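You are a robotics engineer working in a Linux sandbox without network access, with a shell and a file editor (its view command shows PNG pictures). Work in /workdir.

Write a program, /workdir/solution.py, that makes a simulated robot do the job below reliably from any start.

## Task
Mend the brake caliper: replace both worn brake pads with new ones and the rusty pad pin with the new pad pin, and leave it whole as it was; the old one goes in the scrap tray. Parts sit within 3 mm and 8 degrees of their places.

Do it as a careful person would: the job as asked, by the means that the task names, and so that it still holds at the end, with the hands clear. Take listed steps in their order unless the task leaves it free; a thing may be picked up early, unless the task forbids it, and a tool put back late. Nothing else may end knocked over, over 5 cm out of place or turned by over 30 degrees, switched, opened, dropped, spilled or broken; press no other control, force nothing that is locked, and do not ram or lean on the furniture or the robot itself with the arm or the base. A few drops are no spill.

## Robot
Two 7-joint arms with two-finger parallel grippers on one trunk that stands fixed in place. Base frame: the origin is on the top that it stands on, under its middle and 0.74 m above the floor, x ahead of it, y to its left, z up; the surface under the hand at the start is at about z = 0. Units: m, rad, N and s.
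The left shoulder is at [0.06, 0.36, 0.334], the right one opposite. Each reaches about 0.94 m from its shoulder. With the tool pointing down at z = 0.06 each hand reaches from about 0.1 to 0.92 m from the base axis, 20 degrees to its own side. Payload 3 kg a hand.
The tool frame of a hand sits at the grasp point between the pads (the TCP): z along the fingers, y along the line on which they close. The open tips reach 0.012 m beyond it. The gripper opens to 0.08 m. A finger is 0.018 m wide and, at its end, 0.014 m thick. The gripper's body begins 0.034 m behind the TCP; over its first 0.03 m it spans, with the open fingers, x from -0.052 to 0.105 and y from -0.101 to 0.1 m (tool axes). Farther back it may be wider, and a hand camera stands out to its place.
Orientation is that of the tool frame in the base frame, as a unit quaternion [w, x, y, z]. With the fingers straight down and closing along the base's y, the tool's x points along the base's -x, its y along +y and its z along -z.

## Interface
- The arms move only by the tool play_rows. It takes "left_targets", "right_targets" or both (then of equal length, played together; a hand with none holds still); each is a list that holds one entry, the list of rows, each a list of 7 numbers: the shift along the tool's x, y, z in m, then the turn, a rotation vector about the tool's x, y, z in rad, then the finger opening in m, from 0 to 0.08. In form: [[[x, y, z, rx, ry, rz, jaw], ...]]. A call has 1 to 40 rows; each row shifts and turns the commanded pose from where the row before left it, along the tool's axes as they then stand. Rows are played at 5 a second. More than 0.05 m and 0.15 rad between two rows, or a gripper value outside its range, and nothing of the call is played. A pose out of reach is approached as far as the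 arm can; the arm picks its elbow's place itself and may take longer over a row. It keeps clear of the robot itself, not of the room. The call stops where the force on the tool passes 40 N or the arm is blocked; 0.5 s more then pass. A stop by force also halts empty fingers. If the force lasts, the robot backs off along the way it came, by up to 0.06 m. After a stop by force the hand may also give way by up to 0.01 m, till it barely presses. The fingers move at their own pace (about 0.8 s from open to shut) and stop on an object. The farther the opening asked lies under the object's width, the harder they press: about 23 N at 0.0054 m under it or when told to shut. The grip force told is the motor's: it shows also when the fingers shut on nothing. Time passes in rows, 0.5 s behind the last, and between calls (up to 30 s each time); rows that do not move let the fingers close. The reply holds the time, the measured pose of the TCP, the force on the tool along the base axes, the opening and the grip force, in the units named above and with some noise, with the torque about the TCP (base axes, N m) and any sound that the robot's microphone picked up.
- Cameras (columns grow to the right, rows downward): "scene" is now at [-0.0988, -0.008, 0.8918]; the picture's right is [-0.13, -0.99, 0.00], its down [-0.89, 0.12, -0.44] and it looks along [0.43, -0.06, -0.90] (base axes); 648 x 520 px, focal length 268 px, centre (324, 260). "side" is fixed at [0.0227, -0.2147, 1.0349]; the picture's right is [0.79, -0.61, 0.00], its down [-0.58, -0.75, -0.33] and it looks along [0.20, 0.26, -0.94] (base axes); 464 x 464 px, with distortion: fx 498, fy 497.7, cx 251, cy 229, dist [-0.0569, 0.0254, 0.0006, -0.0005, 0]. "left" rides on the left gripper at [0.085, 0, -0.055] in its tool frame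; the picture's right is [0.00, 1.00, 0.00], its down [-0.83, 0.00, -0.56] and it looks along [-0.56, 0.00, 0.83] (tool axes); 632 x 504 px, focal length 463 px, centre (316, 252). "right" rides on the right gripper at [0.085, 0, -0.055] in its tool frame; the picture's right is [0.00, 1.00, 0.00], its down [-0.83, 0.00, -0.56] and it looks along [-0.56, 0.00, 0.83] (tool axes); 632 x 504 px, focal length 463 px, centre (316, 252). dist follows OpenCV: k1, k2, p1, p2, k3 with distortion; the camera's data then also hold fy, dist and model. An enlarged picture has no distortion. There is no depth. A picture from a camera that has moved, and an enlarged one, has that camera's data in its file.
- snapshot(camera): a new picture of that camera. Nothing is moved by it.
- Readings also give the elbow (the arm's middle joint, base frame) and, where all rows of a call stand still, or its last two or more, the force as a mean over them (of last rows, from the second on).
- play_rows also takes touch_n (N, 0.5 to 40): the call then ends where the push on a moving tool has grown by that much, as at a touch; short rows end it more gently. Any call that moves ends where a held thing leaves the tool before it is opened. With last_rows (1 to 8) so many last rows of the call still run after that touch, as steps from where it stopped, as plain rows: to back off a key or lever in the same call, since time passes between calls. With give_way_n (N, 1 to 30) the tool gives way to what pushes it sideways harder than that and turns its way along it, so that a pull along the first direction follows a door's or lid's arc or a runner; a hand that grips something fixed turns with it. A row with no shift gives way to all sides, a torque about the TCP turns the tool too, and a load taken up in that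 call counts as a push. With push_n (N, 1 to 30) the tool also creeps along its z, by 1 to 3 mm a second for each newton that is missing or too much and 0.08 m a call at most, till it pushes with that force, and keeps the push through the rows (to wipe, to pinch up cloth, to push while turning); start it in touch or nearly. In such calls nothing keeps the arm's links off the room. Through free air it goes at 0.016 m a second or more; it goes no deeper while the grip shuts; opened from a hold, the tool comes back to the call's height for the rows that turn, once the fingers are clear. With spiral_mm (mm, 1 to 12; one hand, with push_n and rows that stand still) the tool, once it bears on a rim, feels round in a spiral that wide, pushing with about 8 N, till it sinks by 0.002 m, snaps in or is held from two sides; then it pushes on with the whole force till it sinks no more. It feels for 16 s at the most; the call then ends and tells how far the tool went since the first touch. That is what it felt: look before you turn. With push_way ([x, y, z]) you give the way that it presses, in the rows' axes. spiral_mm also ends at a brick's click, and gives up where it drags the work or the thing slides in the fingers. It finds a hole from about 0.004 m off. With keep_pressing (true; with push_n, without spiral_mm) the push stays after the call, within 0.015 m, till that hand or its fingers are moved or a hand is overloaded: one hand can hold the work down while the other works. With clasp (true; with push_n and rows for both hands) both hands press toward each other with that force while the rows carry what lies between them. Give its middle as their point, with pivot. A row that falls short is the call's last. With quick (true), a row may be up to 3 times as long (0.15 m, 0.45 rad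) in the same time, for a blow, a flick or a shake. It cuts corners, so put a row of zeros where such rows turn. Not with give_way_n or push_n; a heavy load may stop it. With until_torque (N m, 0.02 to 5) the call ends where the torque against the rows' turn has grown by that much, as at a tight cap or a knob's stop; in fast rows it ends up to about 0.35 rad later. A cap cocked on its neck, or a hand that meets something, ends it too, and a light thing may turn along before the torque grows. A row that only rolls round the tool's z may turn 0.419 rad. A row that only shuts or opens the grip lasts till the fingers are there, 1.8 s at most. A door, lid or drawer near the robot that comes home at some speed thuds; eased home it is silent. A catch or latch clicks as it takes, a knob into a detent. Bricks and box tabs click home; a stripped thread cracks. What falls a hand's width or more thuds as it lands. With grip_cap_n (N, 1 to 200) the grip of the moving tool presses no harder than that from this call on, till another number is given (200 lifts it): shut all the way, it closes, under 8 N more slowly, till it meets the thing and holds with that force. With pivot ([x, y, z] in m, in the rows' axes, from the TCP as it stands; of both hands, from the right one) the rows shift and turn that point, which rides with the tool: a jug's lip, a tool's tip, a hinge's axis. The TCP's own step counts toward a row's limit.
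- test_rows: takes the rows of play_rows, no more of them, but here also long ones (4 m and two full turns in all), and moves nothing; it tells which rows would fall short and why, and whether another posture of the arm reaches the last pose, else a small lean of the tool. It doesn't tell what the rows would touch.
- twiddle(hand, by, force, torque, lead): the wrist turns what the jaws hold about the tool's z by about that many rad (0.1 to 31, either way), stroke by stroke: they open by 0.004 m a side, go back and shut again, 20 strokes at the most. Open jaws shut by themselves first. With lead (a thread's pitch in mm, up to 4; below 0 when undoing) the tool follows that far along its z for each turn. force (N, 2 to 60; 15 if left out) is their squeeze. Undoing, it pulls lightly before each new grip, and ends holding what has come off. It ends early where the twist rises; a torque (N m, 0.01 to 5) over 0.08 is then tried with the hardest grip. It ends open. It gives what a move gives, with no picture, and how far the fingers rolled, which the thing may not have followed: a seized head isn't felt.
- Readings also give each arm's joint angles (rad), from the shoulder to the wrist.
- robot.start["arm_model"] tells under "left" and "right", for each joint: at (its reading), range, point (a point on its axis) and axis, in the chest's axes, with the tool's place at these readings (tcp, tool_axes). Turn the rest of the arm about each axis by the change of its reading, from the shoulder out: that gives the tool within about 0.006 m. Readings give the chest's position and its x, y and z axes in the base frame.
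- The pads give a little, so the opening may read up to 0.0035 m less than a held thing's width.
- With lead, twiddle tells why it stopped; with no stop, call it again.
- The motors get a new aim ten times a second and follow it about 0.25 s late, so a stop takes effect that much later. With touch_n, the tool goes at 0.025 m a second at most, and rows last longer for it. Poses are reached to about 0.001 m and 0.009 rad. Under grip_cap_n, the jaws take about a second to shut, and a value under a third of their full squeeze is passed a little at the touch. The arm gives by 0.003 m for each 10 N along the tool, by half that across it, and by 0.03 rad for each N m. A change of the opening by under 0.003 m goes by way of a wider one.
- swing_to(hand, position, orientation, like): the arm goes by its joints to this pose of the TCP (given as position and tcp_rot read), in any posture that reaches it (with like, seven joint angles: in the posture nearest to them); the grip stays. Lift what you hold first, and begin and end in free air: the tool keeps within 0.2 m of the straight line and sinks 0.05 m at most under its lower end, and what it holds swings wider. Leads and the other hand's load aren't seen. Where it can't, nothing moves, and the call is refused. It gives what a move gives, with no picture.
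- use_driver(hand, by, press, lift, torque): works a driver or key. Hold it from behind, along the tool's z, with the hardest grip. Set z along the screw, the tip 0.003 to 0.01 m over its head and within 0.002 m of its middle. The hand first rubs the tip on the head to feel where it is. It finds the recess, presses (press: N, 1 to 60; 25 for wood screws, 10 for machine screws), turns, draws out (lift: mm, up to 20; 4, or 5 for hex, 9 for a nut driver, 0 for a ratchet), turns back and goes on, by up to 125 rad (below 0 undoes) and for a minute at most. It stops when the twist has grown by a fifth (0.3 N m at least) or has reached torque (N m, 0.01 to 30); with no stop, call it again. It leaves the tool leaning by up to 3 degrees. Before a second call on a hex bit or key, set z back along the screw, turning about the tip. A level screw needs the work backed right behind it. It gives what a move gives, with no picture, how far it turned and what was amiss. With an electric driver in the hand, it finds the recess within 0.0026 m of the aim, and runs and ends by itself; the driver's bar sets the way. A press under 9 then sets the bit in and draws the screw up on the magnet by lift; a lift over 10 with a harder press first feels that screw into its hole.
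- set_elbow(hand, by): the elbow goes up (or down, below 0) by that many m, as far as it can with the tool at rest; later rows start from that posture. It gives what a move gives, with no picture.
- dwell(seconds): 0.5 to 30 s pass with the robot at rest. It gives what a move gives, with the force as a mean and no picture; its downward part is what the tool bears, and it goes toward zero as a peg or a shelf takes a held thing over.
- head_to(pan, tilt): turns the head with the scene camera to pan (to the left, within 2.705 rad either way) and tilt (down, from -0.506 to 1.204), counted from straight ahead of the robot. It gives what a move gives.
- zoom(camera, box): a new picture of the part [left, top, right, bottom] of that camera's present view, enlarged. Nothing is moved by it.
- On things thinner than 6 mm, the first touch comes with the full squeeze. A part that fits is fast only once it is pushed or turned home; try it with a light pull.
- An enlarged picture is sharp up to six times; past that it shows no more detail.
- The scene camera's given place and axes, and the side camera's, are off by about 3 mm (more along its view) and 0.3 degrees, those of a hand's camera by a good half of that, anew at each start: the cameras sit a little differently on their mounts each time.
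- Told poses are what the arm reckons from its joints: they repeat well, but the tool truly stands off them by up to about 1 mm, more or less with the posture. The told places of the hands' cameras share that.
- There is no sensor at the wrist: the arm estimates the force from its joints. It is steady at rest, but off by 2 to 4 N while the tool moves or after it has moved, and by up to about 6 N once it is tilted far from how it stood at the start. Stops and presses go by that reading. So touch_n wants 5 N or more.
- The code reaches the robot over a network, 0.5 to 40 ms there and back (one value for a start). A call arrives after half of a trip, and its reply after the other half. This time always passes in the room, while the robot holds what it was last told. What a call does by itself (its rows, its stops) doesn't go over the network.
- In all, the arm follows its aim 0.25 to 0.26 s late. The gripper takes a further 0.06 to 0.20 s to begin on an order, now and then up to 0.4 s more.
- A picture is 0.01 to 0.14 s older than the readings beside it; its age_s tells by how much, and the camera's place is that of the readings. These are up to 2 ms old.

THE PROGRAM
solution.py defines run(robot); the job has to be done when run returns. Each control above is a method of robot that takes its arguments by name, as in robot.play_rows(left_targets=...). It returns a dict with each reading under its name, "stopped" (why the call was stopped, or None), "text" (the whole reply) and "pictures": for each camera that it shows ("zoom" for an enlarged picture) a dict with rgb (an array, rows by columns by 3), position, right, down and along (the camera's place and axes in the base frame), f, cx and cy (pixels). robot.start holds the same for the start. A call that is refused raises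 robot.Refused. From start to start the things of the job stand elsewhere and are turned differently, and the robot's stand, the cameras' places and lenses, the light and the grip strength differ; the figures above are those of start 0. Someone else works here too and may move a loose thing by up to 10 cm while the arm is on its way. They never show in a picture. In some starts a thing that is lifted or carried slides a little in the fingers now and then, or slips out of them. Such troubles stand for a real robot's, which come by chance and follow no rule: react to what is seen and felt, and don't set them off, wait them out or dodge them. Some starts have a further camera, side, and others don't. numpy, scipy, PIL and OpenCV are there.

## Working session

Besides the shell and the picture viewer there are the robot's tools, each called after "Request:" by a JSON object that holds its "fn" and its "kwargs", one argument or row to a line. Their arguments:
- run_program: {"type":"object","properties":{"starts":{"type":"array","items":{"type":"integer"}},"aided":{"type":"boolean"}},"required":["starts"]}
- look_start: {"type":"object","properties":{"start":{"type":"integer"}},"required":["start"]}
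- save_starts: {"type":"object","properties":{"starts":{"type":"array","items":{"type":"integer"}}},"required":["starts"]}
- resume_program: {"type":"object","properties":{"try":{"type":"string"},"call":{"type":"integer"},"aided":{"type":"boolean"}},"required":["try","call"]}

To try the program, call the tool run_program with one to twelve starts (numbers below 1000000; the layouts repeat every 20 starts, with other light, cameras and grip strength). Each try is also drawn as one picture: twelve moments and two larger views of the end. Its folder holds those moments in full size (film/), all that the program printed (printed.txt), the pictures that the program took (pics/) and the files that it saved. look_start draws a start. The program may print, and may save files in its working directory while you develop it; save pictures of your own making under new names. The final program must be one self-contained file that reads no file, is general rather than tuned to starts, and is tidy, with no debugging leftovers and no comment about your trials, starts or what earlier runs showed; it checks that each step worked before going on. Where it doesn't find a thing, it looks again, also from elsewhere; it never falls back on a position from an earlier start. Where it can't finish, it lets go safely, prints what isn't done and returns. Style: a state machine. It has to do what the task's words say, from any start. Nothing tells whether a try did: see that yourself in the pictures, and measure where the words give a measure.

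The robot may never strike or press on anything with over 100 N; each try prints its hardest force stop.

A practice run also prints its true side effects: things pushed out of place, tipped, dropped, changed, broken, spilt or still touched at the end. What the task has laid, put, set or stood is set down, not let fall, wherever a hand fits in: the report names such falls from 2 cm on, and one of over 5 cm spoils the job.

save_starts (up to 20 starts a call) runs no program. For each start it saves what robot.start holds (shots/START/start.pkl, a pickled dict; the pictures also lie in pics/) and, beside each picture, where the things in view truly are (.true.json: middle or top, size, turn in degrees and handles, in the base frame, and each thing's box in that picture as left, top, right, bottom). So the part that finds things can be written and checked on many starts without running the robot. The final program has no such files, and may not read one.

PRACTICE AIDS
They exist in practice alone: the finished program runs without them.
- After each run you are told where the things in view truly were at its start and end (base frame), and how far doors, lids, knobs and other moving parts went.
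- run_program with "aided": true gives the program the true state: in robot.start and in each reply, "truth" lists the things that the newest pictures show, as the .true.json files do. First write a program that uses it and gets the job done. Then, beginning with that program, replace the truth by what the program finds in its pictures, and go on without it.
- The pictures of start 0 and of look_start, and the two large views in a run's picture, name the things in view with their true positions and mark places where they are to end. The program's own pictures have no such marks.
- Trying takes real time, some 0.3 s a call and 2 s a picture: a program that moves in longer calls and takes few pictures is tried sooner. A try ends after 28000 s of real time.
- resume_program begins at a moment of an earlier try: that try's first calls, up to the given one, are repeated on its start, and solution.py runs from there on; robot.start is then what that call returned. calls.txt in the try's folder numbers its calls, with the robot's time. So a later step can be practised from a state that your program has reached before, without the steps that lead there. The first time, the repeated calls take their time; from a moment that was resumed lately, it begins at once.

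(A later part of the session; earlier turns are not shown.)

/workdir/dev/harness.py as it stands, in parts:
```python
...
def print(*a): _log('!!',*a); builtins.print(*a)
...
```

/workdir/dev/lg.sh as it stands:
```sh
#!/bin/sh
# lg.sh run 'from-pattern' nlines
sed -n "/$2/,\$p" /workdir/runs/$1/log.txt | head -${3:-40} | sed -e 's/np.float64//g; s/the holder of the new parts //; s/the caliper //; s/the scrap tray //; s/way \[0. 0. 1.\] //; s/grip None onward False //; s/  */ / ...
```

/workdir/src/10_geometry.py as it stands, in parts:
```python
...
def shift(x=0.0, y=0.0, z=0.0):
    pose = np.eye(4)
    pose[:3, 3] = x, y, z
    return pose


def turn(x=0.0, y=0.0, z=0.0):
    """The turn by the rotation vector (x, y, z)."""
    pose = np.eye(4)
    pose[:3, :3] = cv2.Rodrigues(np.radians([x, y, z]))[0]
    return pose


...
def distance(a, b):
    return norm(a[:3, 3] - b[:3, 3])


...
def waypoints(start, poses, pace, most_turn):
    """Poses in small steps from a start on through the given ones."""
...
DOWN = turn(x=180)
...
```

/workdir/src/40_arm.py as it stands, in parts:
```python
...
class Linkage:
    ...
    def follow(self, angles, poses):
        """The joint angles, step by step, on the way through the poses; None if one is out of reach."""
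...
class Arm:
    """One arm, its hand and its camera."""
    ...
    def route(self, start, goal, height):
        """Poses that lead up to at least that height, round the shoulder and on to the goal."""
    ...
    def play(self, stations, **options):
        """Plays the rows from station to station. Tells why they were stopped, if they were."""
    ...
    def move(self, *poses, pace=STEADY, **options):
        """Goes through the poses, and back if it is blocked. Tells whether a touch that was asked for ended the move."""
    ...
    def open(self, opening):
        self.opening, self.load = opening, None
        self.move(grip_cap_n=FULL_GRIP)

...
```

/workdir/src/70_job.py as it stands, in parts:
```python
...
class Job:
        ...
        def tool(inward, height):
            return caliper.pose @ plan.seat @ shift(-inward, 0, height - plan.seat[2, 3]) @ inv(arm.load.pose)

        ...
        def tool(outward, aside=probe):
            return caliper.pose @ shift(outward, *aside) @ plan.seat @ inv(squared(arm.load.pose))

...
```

```bash
cd /workdir && dev/lg.sh 022_start11 'DRAW_OUT the first worn' 34 190; echo; dev/lg.sh 022_start5 'SCRAP the rusty' 14 230
```

```text
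[107s call 103] DRAW_OUT the first worn pad
 r 109.0 {'touch_n': 30.0} p [283.2 52.3 237.3] F [-0.1 1.1 -0.1] gap 21.5 43.9 []
 see_load [2.1 0. -15.3 -0.1 -0.2 -0.1] PAD True w 0.65 m 0.65 v 0.96 pic [25] d [-0.3 -0.1 -0.4 -0. -0.5 -0. ] at [282.4 50.2 283.9]
[111s call 107] SCRAP the first worn pad
 plan right cost 2.0+0.0 at [240.6 217.6 320.1] head 179 slant 17 roll -112 strain 0.0 route 0.3 step 0 tests 1
 hunt_fixture TRAY True w 0.77 m 0.78 v 0.90 pic [27] d [-0. 0.1 0.7 0. 0. -0. ] at [192.5 197.6 0.2] cpu 0.3
 see_load [2.2 0. -15.2 -0.1 -0.2 -0.1] PAD True w 0.62 m 0.62 v 0.96 pic [28] d [0.1 0. 0.1 -0. 0. -0.1] at [234.2 216.7 307.4]
 x right hand would fall short: row 16, 17, 18, 19, 20, 21, 22, 23, 24, 25, 26, 27, 28, 29 (row 16: the arm would meet the other arm; short by 0.047 m and 0.0 rad; no clear 
 x right hand would fall short: row 19, 20, 21, 22, 23, 24, 25, 26, 27, 28, 29, 30, 31, 32 (row 19: the arm would meet the other arm; short by 0.019 m and 0.0 rad; no clear 
 x right hand would fall short: row 6, 7, 8, 9, 10, 11, 12, 13 (row 6: the arm would meet the other arm; short by 0.003 m and 0.087 rad; no clear posture reaches the last po
 x right hand would fall short: row 5, 6, 7, 8, 9, 10, 11, 12 (row 5: the arm would meet the other arm; short by 0.004 m and 0.122 rad; no clear posture reaches the last pos
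 x right hand would fall short: row 18, 19, 20, 21, 22, 23, 24, 25, 26, 27, 28, 29, 30, 31 (row 18: the arm would meet the other arm; short by 0.012 m and 0.052 rad; no clea
 plan right cost 9.5+4.1 at [146.8 212.1 59.3] head -70 slant 30 roll 43 strain 1.5 route 0.3 step 0 tests 6 cpu 5.4
 r 129.2 {} p [535.8 -218.9 604.2] F [-2.6 2.4 -0.4] gap 0.0 34.1 ['heard: thud', 'stopped in row 6 (right hand): the held thing left the tool; the commanded pose is now the measured one']
!! SCRAP, the first worn pad: it slipped out of the fingers
[129s call 123] SEARCH the first worn pad
 plan right cost 2.1+0.0 at [170.5 -24.2 310.8] head -150 slant 26 roll -76 strain 0.0 route 0.3 step 0 tests 1
 hunt_fixture HOLDER True w 0.60 m 0.60 v 1.00 pic [30] d [0. 0.1 -0.1 0. -0. -0. ] at [151.1 -33.7 0.6] cpu 0.5
 plan right cost 2.2+0.3 at [224. 216.7 309.3] head 178 slant 28 roll -109 strain 0.0 route 0.3 step 0 tests 1
 hunt_fixture TRAY True w 0.76 m 0.76 v 1.00 pic [32] d [-0. 0.1 0.4 0. 0. 0. ] at [192.5 198. -0.1] cpu 0.4
 plan right cost 1.4+0.0 at [501.6 -218.7 397.5] head 180 slant 19 roll -61 strain 0.0 route 0.3 step 0 tests 1
 hunt_part the first worn pad PAD True w 0.65 m 0.79 v 0.38 pic [34] d [-0.1 0. 0.1 -0. -0.1 -0. ] at [421.8 -145.3 15.1] cpu 1.7
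 plan right cost 2.1+0.0 at [446.3 -43.2 398.3] head 143 slant 26 roll -114 strain 0.0 route 0.3 step 0 tests 1
 find_part the first worn pad true [[548, -225, 8], [287, 67, 168]] PAD True w 0.68 m 0.88 v 0.31 pic [34, 38] d [-6. 1. -0.1 0.2 6.8 -3. ] at [420.7 -145.8 9.2] cpu 1.9
[151s call 149] APPROACH the first worn pad
 no plan; tests 0 cpu 4.4
!! APPROACH, the first worn pad: no hand has room for it
[151s call 149] APPROACH the first worn pad
 no plan; tests 0 cpu 4.3
!! APPROACH, the first worn pad: no hand has room for it
[151s call 149] APPROACH the first worn pad
 no plan; tests 0 cpu 4.3
!! APPROACH, the first worn pad: no hand has room for it
[151s call 149] APPROACH the first worn pad

[63s call 51] SCRAP the rusty pin
 plan left cost 1.2+0.0 at [272.7 125.4 328.5] head 60 slant 15 roll -16 strain 0.0 route 0.3 step 0 tests 1
 hunt_fixture TRAY True w 0.69 m 0.70 v 0.91 pic [17] d [-0. 0.1 0.5 0. 0. -0. ] at [295.5 156.7 0.3] cpu 0.4
 see_load [9.4 0. -7.8 0.2 -0. -179.9] PIN True w 0.65 m 0.67 v 0.83 pic [18] d [-0.6 0. 0.5 0. 0.9 -0. ] at [278.2 134.9 324. ]
 plan left cost 2.2+0.0 at [313.2 131.7 18.5] head -161 slant 0 roll 106 strain 0.0 route 1.0 step 0 tests 1 cpu 1.3
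 l 85.4 {'touch_n': 12.0} p [310.4 137.4 48. ] F [-0.2 0. -0.1] gap 10.5 26.8 ['the left forearm leant on something, up to 41 N', 'hardest press of base, trunk or arm so far: 40 N', 'stopped in row 8 (left hand): the arm was block
 l 86.7 {} p [313.6 131.5 53.3] F [1. 0.4 -0.2] gap 10.5 27.1 ['hardest press of base, trunk or arm so far: 40 N']
!! SCRAP, the rusty pin: the left arm was stopped: stopped in row 8 (left hand): the arm was blocked (forearm on something outside); the commanded pose is now the measured one
[87s call 68] DRAW_OUT the rusty pin
 l 88.8 {'touch_n': 30.0} p [313.4 131.8 93.7] F [-0.3 0.6 0.2] gap 10.5 27.2 ['hardest press of base, trunk or arm so far: 40 N']
 l 91.6 {} p [313.5 131.6 300.3] F [0.9 1.4 -0.5] gap 10.5 26.9 ['hardest press of base, trunk or arm so far: 40 N']
 l 92.3 {} p [313.6 131.6 299.9] F [1.5 1.3 0.2] gap 10.5 26.5 ['hardest press of base, trunk or arm so far: 40 N']
 see_load [9.1 0. -8. 0.2 -0. -180. ] PIN True w 0.75 m 0.77 v 0.81 pic [20] d [0.2 0. -0.2 -0. -0. -0.1] at [305. 128.6 291.9]
[92s call 72] SCRAP the rusty pin
```

View /workdir/runs/022_start11/film.png

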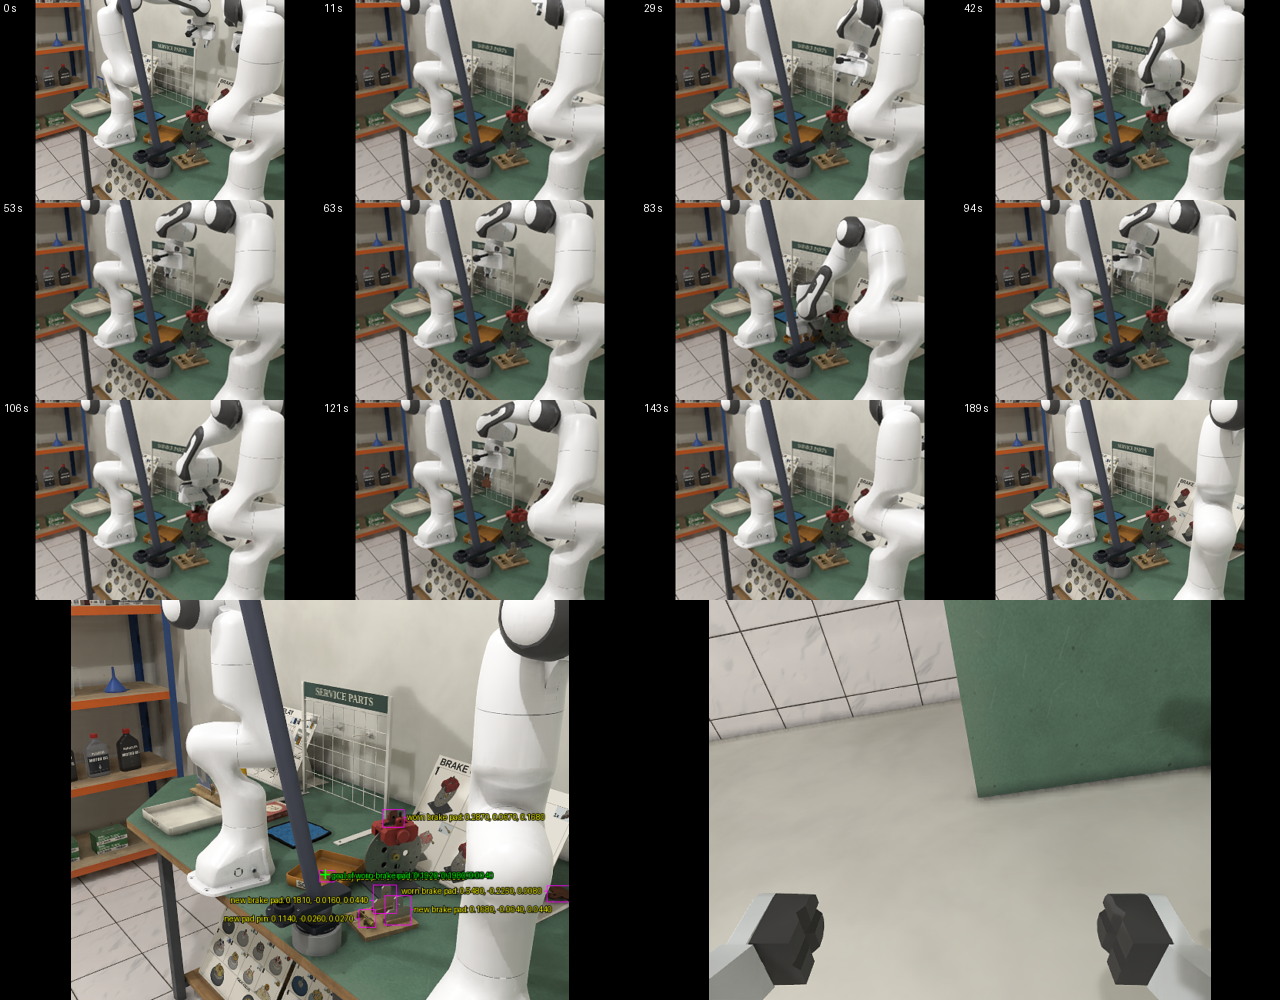

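```bash
cd /workdir && sed -n '56,68p' runs/022_start5/calls.txt | cut -c1-250; dev/lg.sh 022_start5 'SURVEY' 22 170 | grep -v ' G '; echo; dev/lg.sh 022_start1 'FIT_PAD the first new' 12 200
```

```text
56 66.5 s snapshot
57 66.8 s zoom
58 66.9 s zoom
59 73.1 s play_rows
60 74.6 s swing_to
61 74.6 s test_rows
62 77.8 s play_rows
63 80.8 s play_rows
64 81.5 s play_rows
65 81.5 s snapshot
66 82.5 s play_rows
67 85.4 s play_rows
68 86.7 s play_rows
[0s call 0] SURVEY the rusty pin
 calibrate right fingers False w 0.50 m 0.50 v 1.00 pic [0] d [-0.9 -0.1 0.6 0. -0. -0. ] at [462.8 -314.5 439.7]
 calibrate left fingers False w 0.55 m 0.56 v 0.88 pic [1] d [1.2 0.6 -3.2 -0. -0. -0. ] at [593.3 209.5 417.5]
 plan right cost 3.5+0.0 at [378.8 -0.1 610. ] head -180 slant 29 roll -99 strain 0.0 route 0.3 step 0 tests 1
 hunt_fixture CALIPER True w 0.47 m 0.47 v 1.00 pic [4] d [-0. -0.2 0.8 -0. 0. 0. ] at [233.7 9.6 183.3] cpu 3.4
 hunt_fixture HOLDER True w 0.58 m 0.58 v 1.00 pic [6] d [-0.3 0. -0. -0. 0. 0. ] at [328.6 -160.9 1.4] cpu 1.5
 hunt_fixture TRAY True w 0.67 m 0.67 v 1.00 pic [8] d [0.6 -0.5 -1.6 0. -0.1 0.2] at [294.1 156.9 -0.9] cpu 0.9
 plan right cost 2.5+0.0 at [396.4 -0.1 622.2] head -180 slant 17 roll -94 strain 0.0 route 0.3 step 0 tests 1
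 hunt_fixture the leaflet LEAFLET True w 0.75 m 0.76 v 0.97 pic [10] d [-0.1 -0. 0.4 0. 0. 0. ] at [466. -23.8 6.6] cpu 0.4
 plan right cost 2.4+0.0 at [396.4 -0.1 622.2] head -180 slant 17 roll -94 strain 0.0 route 0.3 step 0 tests 1
 hunt_fixture the wire rack RACK True w 0.70 m 0.71 v 0.95 pic [12] d [0.4 0.7 -1.7 -0. 0. -0. ] at [490. 285. -2.4] cpu 0.8
[27s call 31] TAKE_STOCK the rusty pin
 plan right cost 2.2+0.0 at [279.9 9.5 309.3] head -180 slant 30 roll -90 strain 0.0 route 0.3 step 0 tests 1
 confirm CALIPER True w 0.47 m 0.47 v 1.00 pic [13] d [0.6 -0.4 -0.3 0. 0. 0.1] at [234.2 10.1 183. ]
[33s call 36] APPROACH the rusty pin
 plan left cost 1.1+0.0 at [213.1 -68.4 190.5] head 75 slant 0 roll 10 strain 0.0 route 1.0 step 0 grip (12.0, 0, True) onward False tests 1 cpu 2.0
 confirm CALIPER True w 0.51 m 0.54 v 0.73 pic [14] d [-0.2 0.4 -1. -0. 0. 0. ] at [234.6 10.3 182. ]
[52s call 44] GRASP the rusty pin
 l 56.1 {'touch_n': 12.0} p [227.1 -20.9 189.2] F [0.1 0.5 0.6] gap 24.2 0.1 []

[216s call 185] FIT_PAD the first new pad
 plan left cost 1.7+0.0 at [230.4 -119.3 317.4] head 30 slant 19 roll -23 strain 0.0 route 0.3 step 0 tests 1 cpu 0.2
 hunt_fixture CALIPER True w 0.52 m 0.53 v 0.91 pic [47] d [-0. 0. 0.2 0. -0. -0. ] at [285.3 -90.5 181.6] cpu 1.0
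 see_load [1.8 0. -19. 11.9 -11.9 -89.6] PAD True w 0.72 m 0.72 v 1.00 pic [48] d [-0. 0.1 -0. -0. -0.1 -0. ] at [237.2 -115.6 300.2]
 no plan; tests 0
[219s call 192] SET_ASIDE the first new pad
 plan left cost 14.7+0.3 at [396.6 -242.5 61.9] head 120 slant 30 roll 70 strain 0.9 route 0.3 step 0 tests 1 cpu 16.9
 l 247.6 {'touch_n': 12.0} p [398. -241.9 62.6] F [0.9 0. 2.4] gap 3.6 36.6 []
 l 248.5 G p [397.9 -241.8 62.3] F [0.7 -0.5 0.9] gap 15.7 0.1 []
[251s call 200] SEARCH the first new pad
 plan left cost 3.5+0.0 at [174.8 -178.3 310.8] head -150 slant 26 roll 134 strain 0.0 route 0.3 step 0 tests 1 cpu 0.3
 hunt_fixture HOLDER True w 0.65 m 0.65 v 1.00 pic [50] d [-0. -0. -0.1 -0. 0. 0. ] at [152.1 -185.7 -0. ] cpu 0.6
```

```bash
cd /workdir && grep -n -B6 -A3 "cannot swing" runs/022_start1/log.txt | cut -c1-200; cat > solution.py <<'EOF'
import pickle
def run(robot):
    d=dict(robot.start); d['pictures']={}
    for c in ('scene','side','right'):
        try: d['pictures'].update(robot.snapshot(camera=c)['pictures'])
        except Exception as e: pass
    print(d['left_joint angles'], d['left_elbow'])
    pickle.dump(d,open('st.pkl','wb'))
EOF
```

```text
135-       l 300.0 {'touch_n': 30.0} p [ 374.9 -260.9   52.3] F [ 0.6 -1.1 -0.3] gap 21.4 36.1 []
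136-    see_load [  9.1   0.1 -14.7   0.6 -60.    0.5] PAD -> True w 0.74 m 0.75 v 0.94 pic [64] d [ 0.1 -0.3 -0.4  0.6  0.1 -0.1] at [ 386.6 -249.7  292.6] cpu 0.1
137-[304s call 250] FIT_PAD the first new pad
138-    plan left cost 1.8+0.0 at [223.1 -89.  317.4] head -0 slant 19 roll -50 strain 0.0 route 0.3 step 0 grip None onward False tests 1 cpu 0.3
139-    hunt_fixture the caliper CALIPER -> True w 0.51 m 0.55 v 0.62 pic [66] d [-0.   0.1  0.6  0.   0.   0. ] at [285.  -90.9 182.9] cpu 0.9
140-    see_load [  9.1   0.1 -14.7   0.6 -59.7   0.5] PAD -> True w 0.65 m 0.66 v 0.93 pic [67] d [-0.  -0.   0.  -0.   0.3 -0. ] at [236.7 -88.8 306.6] cpu 0.1
141:!! FIT_PAD, the first new pad: the left arm cannot swing: it found no way there; nothing moved
142-[315s call 259] DRAW_OUT the first new pad
143-       l 315.9 {'touch_n': 30.0} p [539.6 358.8 680. ] F [ 1.  -1.1 -0.9] gap 21.4 36.3 []
144-    see_load [  9.1   0.  -14.9   0.6 -59.2   0.6] PAD -> True w 0.77 m 0.77 v 0.96 pic [68] d [-0.2 -0.1 -0.   0.   0.5  0.1] at [530.5 358.9 665.1] cpu 0.1
```

Request:
{"fn": "resume_program", "kwargs": {
  "try": "022_start5",
  "call": 67
}}

```text
start 5: the program ran to its end; ended at 85 s after 3 calls; force stops 0; side effects: brake old pin is still touched; picture: runs/023_start5/film.png
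truly, at the start (base frame, m): new brake pad middle [0.351, -0.189, 0.044], turned -100.0 degrees; new brake pad middle [0.359, -0.14, 0.044], turned -100.0 degrees; new pad pin middle [0.293, -0.155, 0.027], turned 26.0 degrees; worn brake pad middle [0.233, 0.003, 0.168], turned -105.0 degrees; worn brake pad middle [0.237, 0.017, 0.168], turned 75.0 degrees; rusty pad pin middle [0.233, 0.004, 0.181], turned -105.0 degrees; scrap tray top [0.296, 0.157, 0.004], turned -101.0 degrees; brake leaflet middle [0.565, -0.014, 0.133], turned -85.0 degrees
truly, at the end (base frame, m): new brake pad middle [0.351, -0.189, 0.044], turned -100.0 degrees; new brake pad middle [0.359, -0.14, 0.044], turned -100.0 degrees; new pad pin middle [0.293, -0.155, 0.027], turned 26.0 degrees; worn brake pad middle [0.233, 0.003, 0.168], turned -105.0 degrees; worn brake pad middle [0.237, 0.017, 0.168], turned 75.0 degrees; scrap tray middle [0.296, 0.157, 0.015], turned -101.0 degrees; duster middle [0.25, 0.415, 0.004], its own corners [[0.168, 0.488, 0.004], [0.176, 0.336, 0.003], [0.328, 0.347, 0.003], [0.319, 0.498, 0.005]], 100% lying open; brake leaflet middle [0.565, -0.014, 0.133], turned -85.0 degrees; pad holder middle [0.33, -0.16, 0.014], turned -100.0 degrees
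[-1.426, -0.29, 2.405, 2.805, 1.044, 0.227, 0.302] [0.0928, 0.2049, 0.619]
```

```bash
cd /workdir && cat src/*.py > solution.py && cat >> solution.py <<'EOF'
def run(robot):
    np.set_printoptions(precision=2,suppress=True,linewidth=200)
    a=Arm(robot,'left'); print(a.angles); print(a.linkage.limits)
    goal=shift(313.2,131.7,300)@turn(z=-161)@DOWN
    st=waypoints(a.aim,a.route(a.aim,goal,300)+[shift(z=-200)@goal],45,8)
    h=a.linkage.follow(a.angles,st)
    for i in range(0,len(st)-1,3):
        a.play(st[i:i+4]); print(a.tool[:3,3].round(),a.angles,h[min(i+3,len(h)-1)])
EOF
```

```text
(no output)
```

Request:
{"fn": "resume_program", "kwargs": {
  "try": "022_start5",
  "call": 60
}}

```text
start 5: the program ran to its end; ended at 82 s after 6 calls; force stops 0; side effects: brake old pin was dropped, not set down; picture: runs/024_start5/film.png
truly, at the start (base frame, m): new brake pad middle [0.351, -0.189, 0.044], turned -100.0 degrees; new brake pad middle [0.359, -0.14, 0.044], turned -100.0 degrees; new pad pin middle [0.293, -0.155, 0.027], turned 26.0 degrees; worn brake pad middle [0.233, 0.003, 0.168], turned -105.0 degrees; worn brake pad middle [0.237, 0.017, 0.168], turned 75.0 degrees; rusty pad pin middle [0.233, 0.004, 0.181], turned -105.0 degrees; scrap tray top [0.296, 0.157, 0.004], turned -101.0 degrees; brake leaflet middle [0.565, -0.014, 0.133], turned -85.0 degrees
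truly, at the end (base frame, m): new brake pad middle [0.351, -0.189, 0.044], turned -100.0 degrees; new brake pad middle [0.359, -0.14, 0.044], turned -100.0 degrees; new pad pin middle [0.293, -0.155, 0.027], turned 26.0 degrees; worn brake pad middle [0.233, 0.003, 0.168], turned -105.0 degrees; worn brake pad middle [0.237, 0.017, 0.168], turned 75.0 degrees; rusty pad pin middle [0.293, -0.028, 0.008], turned -177.0 degrees; scrap tray top [0.296, 0.157, 0.004], turned -101.0 degrees; scrap tray middle [0.296, 0.157, 0.015], turned -101.0 degrees; brake leaflet middle [0.565, -0.014, 0.133], turned -85.0 degrees; duster middle [0.25, 0.415, 0.004], its own corners [[0.168, 0.488, 0.004], [0.176, 0.336, 0.003], [0.328, 0.347, 0.003], [0.319, 0.498, 0.005]], 100% lying open; pad holder middle [0.33, -0.16, 0.014], turned -100.0 degrees
[-0.42 -0.02  0.41  1.15  0.01  2.   -0.  ]
[[-2.86 -1.73 -2.86  0.1  -2.86 -0.58 -3.65]
 [ 2.86  1.73  2.86  3.04  2.86  3.12  2.08]]
[493. 281. 585.] [-0.37 -0.35  0.42  1.75  0.14  1.71  0.13] [-0.39 -0.35  0.44  1.75  0.15  1.71  0.13]
[437. 216. 490.] [-0.32 -0.57  0.51  2.14  0.27  1.52  0.27] [-0.32 -0.58  0.51  2.14  0.27  1.52  0.27]
[376. 168. 394.] [-0.21 -0.75  0.61  2.46  0.41  1.35  0.41] [-0.23 -0.75  0.62  2.46  0.42  1.35  0.41]
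[313. 133. 299.] [-0.08 -0.85  0.77  2.71  0.59  1.19  0.56] [-0.1  -0.86  0.78  2.71  0.61  1.2   0.56]
[313. 132. 180.] [-0.15 -0.58  1.02  2.85  0.74  0.77  0.54] [-0.17 -0.59  1.05  2.85  0.76  0.78  0.53]
[314. 132. 100.] [-0.56 -0.18  1.45  2.88  0.57  0.34  0.67] [-0.58 -0.21  1.48  2.87  0.64  0.35  0.62]
```

```bash
cd /workdir && cat src/*.py > solution.py && cat >> solution.py <<'EOF'
def run(robot):
    np.set_printoptions(precision=2,suppress=True,linewidth=200)
    a=Arm(robot,'left')
    for k,goal in enumerate([shift(313.2,131.7,300)@turn(z=-161)@DOWN, shift(300,-200,300)@turn(z=0)@DOWN,shift(250,-100,300)@turn(z=-170)@DOWN@turn(y=40),shift(250,200,300)@turn(z=30)@DOWN@turn(y=30),shift(380,0,300)@turn(z=-150)@DOWN,shift(380,0,300)@turn(z=20)@DOWN@turn(y=-55)]):
        try: a.move(*a.route(a.aim,goal,300),pace=45)
        except Trouble as e: print(e)
        print('before',a.angles,a.readings['left_elbow']); t=a.readings['t']; T=a.tool
        try:
            a.readings=robot.set_elbow(hand='left',by=0.3)
        except robot.Refused as e: print('refused',e)
        print(' after',a.angles,a.readings['left_elbow'],round(a.readings['t']-t,1),round(distance(T,a.tool),1),a.readings['stopped'],[l[:200] for l in a.readings['text'].split('\n') if not l.startswith(('t:','left_','right_','chest','head'))])
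        a.aim=a.tool
EOF
```

```text
(no output)
```

Request:
{"fn": "resume_program", "kwargs": {
  "try": "022_start5",
  "call": 41
}}

```text
start 5: the program ran to its end; ended at 91 s after 12 calls; force stops 0; side effects: none; picture: runs/025_start5/film.png
truly, at the start (base frame, m): new brake pad middle [0.351, -0.189, 0.044], turned -100.0 degrees; new brake pad middle [0.359, -0.14, 0.044], turned -100.0 degrees; new pad pin middle [0.293, -0.155, 0.027], turned 26.0 degrees; worn brake pad middle [0.233, 0.003, 0.168], turned -105.0 degrees; worn brake pad middle [0.237, 0.017, 0.168], turned 75.0 degrees; rusty pad pin middle [0.233, 0.004, 0.181], turned -105.0 degrees; scrap tray top [0.296, 0.157, 0.004], turned -101.0 degrees; brake leaflet middle [0.565, -0.014, 0.133], turned -85.0 degrees
truly, at the end (base frame, m): new brake pad middle [0.351, -0.189, 0.044], turned -100.0 degrees; new brake pad middle [0.359, -0.14, 0.044], turned -100.0 degrees; new pad pin middle [0.293, -0.155, 0.027], turned 26.0 degrees; worn brake pad middle [0.233, 0.003, 0.168], turned -105.0 degrees; worn brake pad middle [0.237, 0.017, 0.168], turned 75.0 degrees; rusty pad pin middle [0.233, 0.004, 0.181], turned -105.0 degrees; scrap tray top [0.296, 0.157, 0.004], turned -101.0 degrees; brake leaflet middle [0.565, -0.014, 0.133], turned -85.0 degrees; pad holder middle [0.33, -0.16, 0.014], turned -100.0 degrees; scrap tray middle [0.296, 0.157, 0.015], turned -101.0 degrees
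before [-0.17 -0.92  0.83  2.71  0.68  1.24  0.5 ] [-0.1429, 0.2641, 0.571]
 after [ 0.48 -0.64  0.25  2.75  0.18  1.03  0.93] [-0.0609, 0.4, 0.6351] 1.6 0.5 None ['left hand out of reach, approached as far as the arm can: row 1']
before [ 0.92  0.22  0.27  1.87 -0.07  1.06 -1.93] [0.1319, 0.23, 0.6251]
 after [ 0.92  0.22  0.27  1.88 -0.07  1.06 -1.93] [0.1321, 0.2309, 0.6251] 0.8 0.4 None ['left hand out of reach, approached as far as the arm can: row 1']
before [ 0.96  0.05 -0.    2.12  0.64  1.35  0.86] [0.1171, 0.279, 0.6451]
 after [ 0.96  0.05 -0.    2.12  0.64  1.36  0.86] [0.1172, 0.2779, 0.6451] 0.8 0.4 None ['left hand out of reach, approached as far as the arm can: row 1']
before [ 1.2  -1.08 -0.13  3.02 -0.66  1.31 -1.27] [-0.0181, 0.5869, 0.5561]
 after [ 1.2  -1.07 -0.12  3.02 -0.65  1.31 -1.26] [-0.0181, 0.586, 0.5562] 0.8 0.3 None ['left hand out of reach, approached as far as the arm can: row 1']
before [ 0.76 -0.16  0.08  2.34  0.01  0.96  1.36] [0.0769, 0.335, 0.659]
 after [ 0.76 -0.17  0.08  2.34  0.01  0.96  1.36] [0.0757, 0.3351, 0.659] 0.8 0.2 None ['left hand out of reach, approached as far as the arm can: row 1']
before [ 2.44 -0.77 -1.68  2.06  0.12  1.39 -1.96] [0.286, 0.4442, 0.554]
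 after [ 2.74 -0.32 -2.11  2.04  0.52  1.52 -2.29] [0.2151, 0.3491, 0.621] 1.4 0.7 None ['left hand out of reach, approached as far as the arm can: row 1']
```

```bash
cd /workdir && dev/lg.sh 022_start10 'DRAW_OUT the second new' 26 180; echo; dev/lg.sh 022_start1 'APPROACH the second new' 150 150 | grep -v 'hunt_fixture\|G p\|step 0 tests 1$\|touch_n.: 30'
```

```text
[274s call 234] DRAW_OUT the second new pad
 l 275.6 {'touch_n': 30.0} p [328.9 -206.6 113.3] F [-2.5 0. 0.4] gap 21.5 45.0 []
 see_load [-5.1 -0.1 -15.2 23.3 0.3 178.5] PAD True w 0.53 m 0.54 v 0.92 pic [67] d [0.1 0.4 0.7 0.1 0.1 -0. ] at [328.3 -207.3 284.2]
[279s call 238] FIT_PAD the second new pad
 plan left cost 1.4+0.0 at [253.2 -92.4 314.4] head 60 slant 19 roll 0 strain 0.0 route 0.3 step 0 tests 1
 hunt_fixture CALIPER True w 0.51 m 0.51 v 1.00 pic [69] d [0. -0. 0.3 -0. 0. -0.1] at [285.2 -39.8 182. ] cpu 1.0
 see_load [-6.5 -0.1 -21.1 -27.1 -0.1 -177.9] PAD True w 0.61 m 0.61 v 0.96 pic [70] d [0.2 -0. -6.5 -0.1 -2.2 0.1] at [253.5 -92.5 292. ]
 plan left cost 3.6+0.0 at [287.7 -30.7 204. ] head -105 slant 17 roll 161 strain 0.0 route 0.3 step 0 tests 1
 l 290.6 {} p [287.9 -30.3 300.4] F [-0.4 -0.5 -0.1] gap 0.0 30.4 ['heard: thud', 'stopped in row 30 (left hand): the held thing left the tool; the commanded pose is now the measur
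!! FIT_PAD, the second new pad: it slipped out of the fingers
[291s call 247] SEARCH the second new pad
 plan left cost 2.3+0.0 at [277.7 -204.5 307.6] head -61 slant 26 roll -119 strain 0.0 route 0.3 step 0 tests 1
 hunt_fixture HOLDER True w 0.73 m 0.73 v 1.00 pic [72] d [0. 0.1 -0. 0. -0. 0. ] at [296.5 -221.8 0.8] cpu 0.6
 plan left cost 3.3+0.0 at [276.1 186.8 305.3] head 178 slant 30 roll 68 strain 0.0 route 0.3 step 0 tests 1 cpu 0.2
 hunt_fixture TRAY True w 0.69 m 0.69 v 1.00 pic [74] d [0.1 -0.1 0.3 -0. -0. 0. ] at [236.9 167. -0.1] cpu 0.4
 plan left cost 2.1+0.0 at [332.2 -31.4 384.2] head 180 slant 30 roll 91 strain 0.0 route 0.3 step 0 tests 1
 hunt_part the second new pad PAD True w 0.61 m 0.67 v 0.58 pic [76] d [0.1 -1.3 -0.3 -0.2 0.6 -0.1] at [283.7 -38.8 179.9] cpu 2.4
 plan left cost 2.3+0.0 at [349.5 -39.9 412.7] head -0 slant 5 roll -79 strain 0.0 route 0.3 step 0 tests 1
 find_part the second new pad true [[283, -46, 168], [199, -247, 9]] PAD True w 0.46 m 0.49 v 0.68 pic [76, 80] d [0. 0.6 -3. -8.9 -0.1 -0.2] at [282.6 -38.6 177. ] cpu 2.7
[325s call 274] APPROACH the second new pad
 plan left cost 0.1+0.0 at [282.4 -40.1 192.6] head 75 slant 2 roll -1 strain 0.0 route 0.3 step 0 grip (22.0, (0.0), True) onward True tests 1 cpu 0.4
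 confirm CALIPER True w 0.61 m 0.62 v 0.84 pic [81] d [-1. -0.4 -0.2 -0. -0. 0.2] at [285.1 -38.8 181.8]
 confirm the second new pad PAD False w 0.12 m 0.15 v 0.41 pic [82] d [3.4 4.2 -1.2 12.9 3.8 -6.2] at [279.2 -33.2 175.6]
[330s call 280] SEARCH the second new pad
 plan left cost 3.3+0.0 at [276.8 -205.5 307.6] head -61 slant 26 roll -119 strain 0.0 route 0.3 step 0 tests 1 cpu 0.2
 hunt_fixture HOLDER True w 0.73 m 0.73 v 1.00 pic [84] d [0.1 0. 0.1 0. -0. 0. ] at [296.6 -221.5 1. ] cpu 0.6

[357s call 290] APPROACH the second new pad
 x left hand would fall short: row 5, 6, 7, 8, 9, 10, 11 (row 5: the arm would meet the other arm; short by 0.017 m and 0.122 rad; no clear posture re
 x left hand would fall short: row 9, 10, 11, 12, 13, 14, 15, 16, 17, 18, 19, 20, 21, 22 (row 9: the arm would meet the other arm; short by 0.004 m an
 x left hand would fall short: row 4, 5, 6, 7, 8, 9, 10, 11, 12 (row 4: the arm would meet the other arm; short by 0.011 m and 0.07 rad; no clear post
 plan left cost 18.0+3.5 at [170.5 -155.7 76.5] head -161 slant 15 roll 120 strain 1.1 route 0.3 step 0 grip (4, 5, False) onward False tests 4 cpu 4.
 confirm HOLDER True w 0.67 m 0.69 v 0.88 pic [77] d [0.4 -0.2 0.3 -0. 0. 0. ] at [152. -186.1 0.3]
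 confirm the second new pad PAD True w 0.75 m 0.75 v 1.00 pic [78] d [-0. 0. 0.7 0.2 -0. 0. ] at [168.6 -156.8 58.1]
[369s call 299] GRASP the second new pad
 l 373.5 {'touch_n': 12.0} p [170.9 -156.8 77.7] F [1.1 -1.3 0.2] gap 15.5 0.0 []
[374s call 302] DRAW_OUT the second new pad
 see_load [-3.1 -0.1 -19.4 11.1 12.2 89.5] PAD True w 0.67 m 0.69 v 0.87 pic [79] d [0.6 0.3 0.8 -0.2 0.7 0.2] at [168.4 -156.5 280.5]
[380s call 306] FIT_PAD the second new pad
 see_load [-3.2 -0.2 -19.5 11.3 12.1 89.5] PAD True w 0.69 m 0.70 v 0.87 pic [82] d [-0. 0.1 -0.1 0. -0.1 0.1] at [336.7 -62.5 297.9]
 no plan; tests 0
[383s call 313] SET_ASIDE the second new pad
 plan left cost 14.1+0.0 at [295.3 -263.3 62.5] head 90 slant 30 roll 6 strain 0.0 route 1.0 step 0 tests 1 cpu 17.5
 l 419.7 {'touch_n': 12.0} p [295.3 -264.2 63.8] F [0.3 -1.2 2.5] gap 3.6 36.0 []
[424s call 323] SEARCH the second new pad
 x left hand would fall short: row 3, 4, 5, 6 (row 3: the arm would meet the other arm; short by 0.014 m and 0.192 rad; another posture of the arm rea
 x left hand would fall short: row 13 (row 13: the arm would meet the other arm; short by 0.049 m and 0.0 rad; no clear posture reaches the last pose 
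 plan right cost 3.2+0.0 at [174.1 -179.2 314.6] head -150 slant 26 roll -64 strain 0.0 route 1.0 step 0 tests 3 cpu 0.6
 plan right cost 2.3+0.0 at [362.9 108.2 308.9] head -152 slant 33 roll -70 strain 0.0 route 0.3 step 0 tests 1 cpu 0.2
 plan right cost 2.1+0.0 at [340.8 -249.4 390.8] head -150 slant 30 roll -38 strain 0.0 route 0.3 step 0 tests 1 cpu 0.2
 hunt_part the second new pad PAD True w 0.77 m 0.77 v 1.00 pic [88] d [-3.9 0.4 0.3 -0.1 0.6 -2. ] at [312.6 -268.6 7.1] cpu 2.3
 plan right cost 2.5+0.0 at [377.9 -246.4 405.4] head -27 slant 18 roll 76 strain 0.0 route 0.3 step 0 tests 1 cpu 0.2
 find_part the second new pad true [[287, -84, 168], [299, -270, 5]] PAD False w 0.41 m 0.41 v 1.00 pic [88, 92] d [-3.7 -1.5 0.2 -0.2 3.4 -2.6] at [3
 hunt_part the second new pad PAD True w 0.61 m 0.61 v 1.00 pic [94] d [-2.7 -0.3 -0.5 0.2 -0.2 -0.1] at [314. -267. 9.9] cpu 2.1
 find_part the second new pad true [[287, -84, 168], [299, -270, 5]] PAD True w 0.58 m 0.58 v 1.00 pic [94, 97] d [-2.5 -0. -0.8 0.2 -0.9 -0.1] at [31
[469s call 367] APPROACH the second new pad
 plan right cost 14.6+0.0 at [325.5 -264.5 13.5] head -168 slant 14 roll -49 strain 0.0 route 0.3 step 0 grip (22.0, (0.0), True) onward False tests 1
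 confirm the second new pad PAD True w 0.71 m 0.71 v 1.00 pic [98] d [0.1 0.2 -1.5 -0.1 -0.6 -0.4] at [311.9 -267.7 7.6]
[479s call 372] GRASP the second new pad
 r 483.2 {'touch_n': 12.0} p [324.2 -265.2 13.9] F [-1.5 -0.4 5.6] gap 34.2 0.1 []
[484s call 375] DRAW_OUT the second new pad
 see_load [10.1 0.1 -9.9 0.7 -76.1 0.3] PAD True w 0.65 m 0.65 v 0.98 pic [99] d [0. 0.2 -0.4 1. -1.2 0. ] at [310.8 -267.5 293.6]
[490s call 379] FIT_PAD the second new pad
 see_load [10.7 0.1 -9.6 0.7 -75.7 0.7] PAD True w 0.73 m 0.73 v 0.98 pic [102] d [0.4 -0.1 -0.4 0.3 0.4 0.6] at [333.2 -92.6 315.3]
 no plan; tests 0
[494s call 386] SET_ASIDE the second new pad
 plan right cost 4.9+0.0 at [356.4 -239.7 13.8] head 180 slant 14 roll -57 strain 0.0 route 0.3 step 0 tests 1 cpu 3.3
 r 507.7 {'touch_n': 12.0} p [356.3 -240. 14.8] F [-1.5 -0.2 -0.8] gap 21.6 36.3 []
[512s call 394] SEARCH the second new pad
 plan right cost 2.3+0.0 at [364.7 106.1 308.8] head -152 slant 33 roll -70 strain 0.0 route 0.3 step 0 tests 1 cpu 0.2
 hunt_part the second new pad PAD True w 0.77 m 0.77 v 1.00 pic [108] d [-4.2 0.6 0.2 0. 0.8 -3.4] at [344.5 -241.1 7.1] cpu 2.4
 plan right cost 2.7+0.0 at [382.7 -216.1 401.7] head -27 slant 20 roll 70 strain 0.0 route 0.3 step 0 tests 1 cpu 0.3
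 find_part the second new pad true [[287, -84, 168], [331, -240, 5]] PAD False w 0.41 m 0.41 v 1.00 pic [108, 112] d [-3.9 -1.7 0.2 -0.1 3. -3.2] at [
 hunt_part the second new pad PAD True w 0.59 m 0.59 v 1.00 pic [114] d [-2.5 -0. -0.4 0. -0. -0.3] at [344.7 -239. 8.3] cpu 1.9
 find_part the second new pad true [[287, -84, 168], [331, -240, 5]] PAD False w 0.42 m 0.42 v 1.00 pic [114, 118] d [3.1 0.2 0.7 0.3 1. -1.4] at [345
 hunt_part the second new pad PAD True w 0.65 m 0.65 v 1.00 pic [120] d [-1.7 0.2 0. 0.1 -0.8 0.7] at [345.7 -239.6 8.9] cpu 2.5
 find_part the second new pad true [[287, -84, 168], [331, -240, 5]] PAD True w 0.51 m 0.51 v 1.00 pic [120, 123] d [1. -0.3 -0.7 0.1 0.4 0.4] at [345
[551s call 447] APPROACH the second new pad
 plan right cost 13.5+0.2 at [357.5 -239.2 13.7] head -179 slant 14 roll -55 strain 0.0 route 0.3 step 42 grip (22.0, (0.0), True) onward False tests 
 confirm the second new pad PAD True w 0.71 m 0.74 v 0.78 pic [124] d [-0.8 0.7 -0.9 -0.2 -2.2 -1.1] at [344.2 -240.1 6.9]
[560s call 452] GRASP the second new pad
 r 564.0 {'touch_n': 12.0} p [359.2 -240. 14.1] F [3.1 -1.3 6.2] gap 33.7 0.0 []
[565s call 455] DRAW_OUT the second new pad
 see_load [12.1 -0.1 -10.5 0.2 -74.5 0. ] PAD True w 0.64 m 0.64 v 0.97 pic [125] d [1. 0.1 -0.7 -0.2 0.9 0. ] at [373.5 -241.1 292.8]
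[571s call 459] FIT_PAD the second new pad
 see_load [12.3 -0.1 -10.3 0.2 -74.3 -0.5] PAD True w 0.62 m 0.63 v 0.97 pic [128] d [0.3 0. -0.1 -0.2 0.3 -0.4] at [330.8 -93. 314.9]
 no plan; tests 0
[575s call 466] SET_ASIDE the second new pad
 plan right cost 5.0+0.1 at [358.3 -240.2 13.8] head -180 slant 16 roll -56 strain 0.0 route 0.4 step 0 tests 1 cpu 5.6
 r 592.2 {'touch_n': 12.0} p [358.7 -239.8 14.5] F [-0.5 0.3 1.1] gap 21.6 36.0 ['TOUCH']
[597s call 474] SEARCH the second new pad
 plan right cost 2.3+0.0 at [365. 106.1 308.8] head -152 slant 33 roll -70 strain 0.1 route 0.3 step 0 tests 1 cpu 0.2
 plan right cost 2.1+0.0 at [370.8 -219.4 390.8] head -150 slant 30 roll -40 strain 0.0 route 0.3 step 0 tests 1 cpu 0.2
 hunt_part the second new pad PAD True w 0.76 m 0.76 v 1.00 pic [134] d [-4.4 0.5 0.3 0. 0.9 -2.3] at [345.2 -240.9 7.2] cpu 2.2
 plan right cost 2.7+0.0 at [382.8 -215.7 401.6] head -27 slant 20 roll 70 strain 0.0 route 0.3 step 0 tests 1 cpu 0.3
 find_part the second new pad true [[287, -84, 168], [331, -240, 5]] PAD False w 0.45 m 0.45 v 1.00 pic [134, 137] d [-1.4 -0.8 0. -0.1 3.1 -3.1] at [
 hunt_part the second new pad PAD True w 0.58 m 0.58 v 1.00 pic [139] d [-2.8 -0. -0.4 -0. -0.7 -0.4] at [345.2 -239.4 8.5] cpu 1.7
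 find_part the second new pad true [[287, -84, 168], [331, -240, 5]] PAD True w 0.55 m 0.55 v 1.00 pic [139, 143] d [2.8 -0.2 0.8 -0.1 0.6 0.7] at [34
[626s call 513] APPROACH the second new pad
 plan right cost 13.9+0.0 at [359.8 -239.3 16.5] head -180 slant 28 roll -53 strain 0.2 route 0.3 step 0 grip (22.0, (0.0), True) onward False tests 1
 confirm the second new pad PAD True w 0.74 m 0.74 v 1.00 pic [144] d [-3.5 0.8 -1.5 0.2 -3.2 -0.9] at [344.6 -239.9 7.8]
!! APPROACH, the second new pad: it does not lie as it seemed to
[636s call 518] APPROACH the second new pad
 plan right cost 13.8+0.1 at [356.2 -239.9 13.5] head -180 slant 16 roll -56 strain 1.9 route 1.0 step 0 grip (22.0, (0.75), True) onward False tests 
 confirm the second new pad PAD True w 0.76 m 0.76 v 1.00 pic [145] d [1.2 0.1 -0.5 -0.2 1.1 -0.8] at [344.1 -240. 7.7]
[656s call 526] GRASP the second new pad
 r 659.7 {'touch_n': 12.0} p [355.6 -240.2 14.6] F [-0.9 -0.7 1.1] gap 34.0 0.0 []
[661s call 529] DRAW_OUT the second new pad
 see_load [9.6 -0.2 -9.8 -1. -75.5 -0. ] PAD True w 0.70 m 0.70 v 0.98 pic [146] d [0.4 0.2 -0.3 -0.6 -0.3 0.6] at [341.9 -239.8 292.6]
[667s call 533] FIT_PAD the second new pad
 see_load [9.7 -0.2 -9.7 -1.1 -75.5 0. ] PAD True w 0.72 m 0.72 v 0.98 pic [149] d [0.1 0. -0.1 -0. -0. 0.1] at [334.3 -92.7 316.3]
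 no plan; tests 0
[670s call 540] SET_ASIDE the second new pad
 plan right cost 5.0+0.0 at [355.6 -240.3 14.2] head 180 slant 14 roll -58 strain 0.0 route 0.3 step 0 tests 1 cpu 3.6
 r 684.8 {'touch_n': 12.0} p [355.6 -240.8 14.7] F [-0.3 0.6 -0.6] gap 21.6 36.5 []
[690s call 548] SEARCH the second new pad
 plan right cost 2.3+0.0 at [364.8 106.4 308.8] head -152 slant 33 roll -70 strain 0.0 route 0.3 step 0 tests 1 cpu 0.2
 hunt_part the second new pad PAD True w 0.76 m 0.76 v 1.00 pic [155] d [-3.8 -0.2 0.2 -0.1 0.6 -0.6] at [345.1 -241.3 6.4] cpu 2.1
 plan right cost 2.7+0.0 at [382.8 -216.2 401.6] head -27 slant 20 roll 70 strain 0.0 route 0.3 step 0 tests 1 cpu 0.3
 find_part the second new pad true [[287, -84, 168], [330, -240, 5]] PAD True w 0.46 m 0.46 v 1.00 pic [155, 159] d [0.2 -1.8 -0. 0.1 2.9 3.9] at [345
[711s call 574] APPROACH the second new pad
 plan right cost 13.0+0.4 at [357.6 -239.6 12.9] head 179 slant 15 roll -57 strain 0.0 route 0.3 step 0 grip (22.0, (0.0), True) onward False tests 1 
 confirm the second new pad PAD True w 0.73 m 0.73 v 1.00 pic [160] d [0.7 1.4 -1.2 -0. 0.1 -0.8] at [343.8 -240.8 7.8]
[720s call 579] GRASP the second new pad
 r 724.9 {'touch_n': 12.0} p [356.1 -240.4 14.4] F [-0.9 0. 1. ] gap 33.9 0.1 ['TOUCH']
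[726s call 582] DRAW_OUT the second new pad
 see_load [9.8 0. -10.1 -0. -76.1 0.6] PAD True w 0.71 m 0.71 v 1.00 pic [161] d [-0.2 -0.4 0.2 0.4 -1.2 0.5] at [343.9 -241.1 293.1]
[732s call 586] FIT_PAD the second new pad
 see_load [9.9 -0. -10.1 0. -76.1 0.5] PAD True w 0.73 m 0.73 v 0.97 pic [164] d [0. -0.1 -0. -0. -0. -0.1] at [334.4 -93.6 314.7]
 no plan; tests 0
[735s call 593] SET_ASIDE the second new pad
 plan right cost 5.0+0.0 at [355.8 -239.9 14.6] head 180 slant 14 roll -58 strain 0.0 route 0.3 step 0 tests 1 cpu 3.8
```

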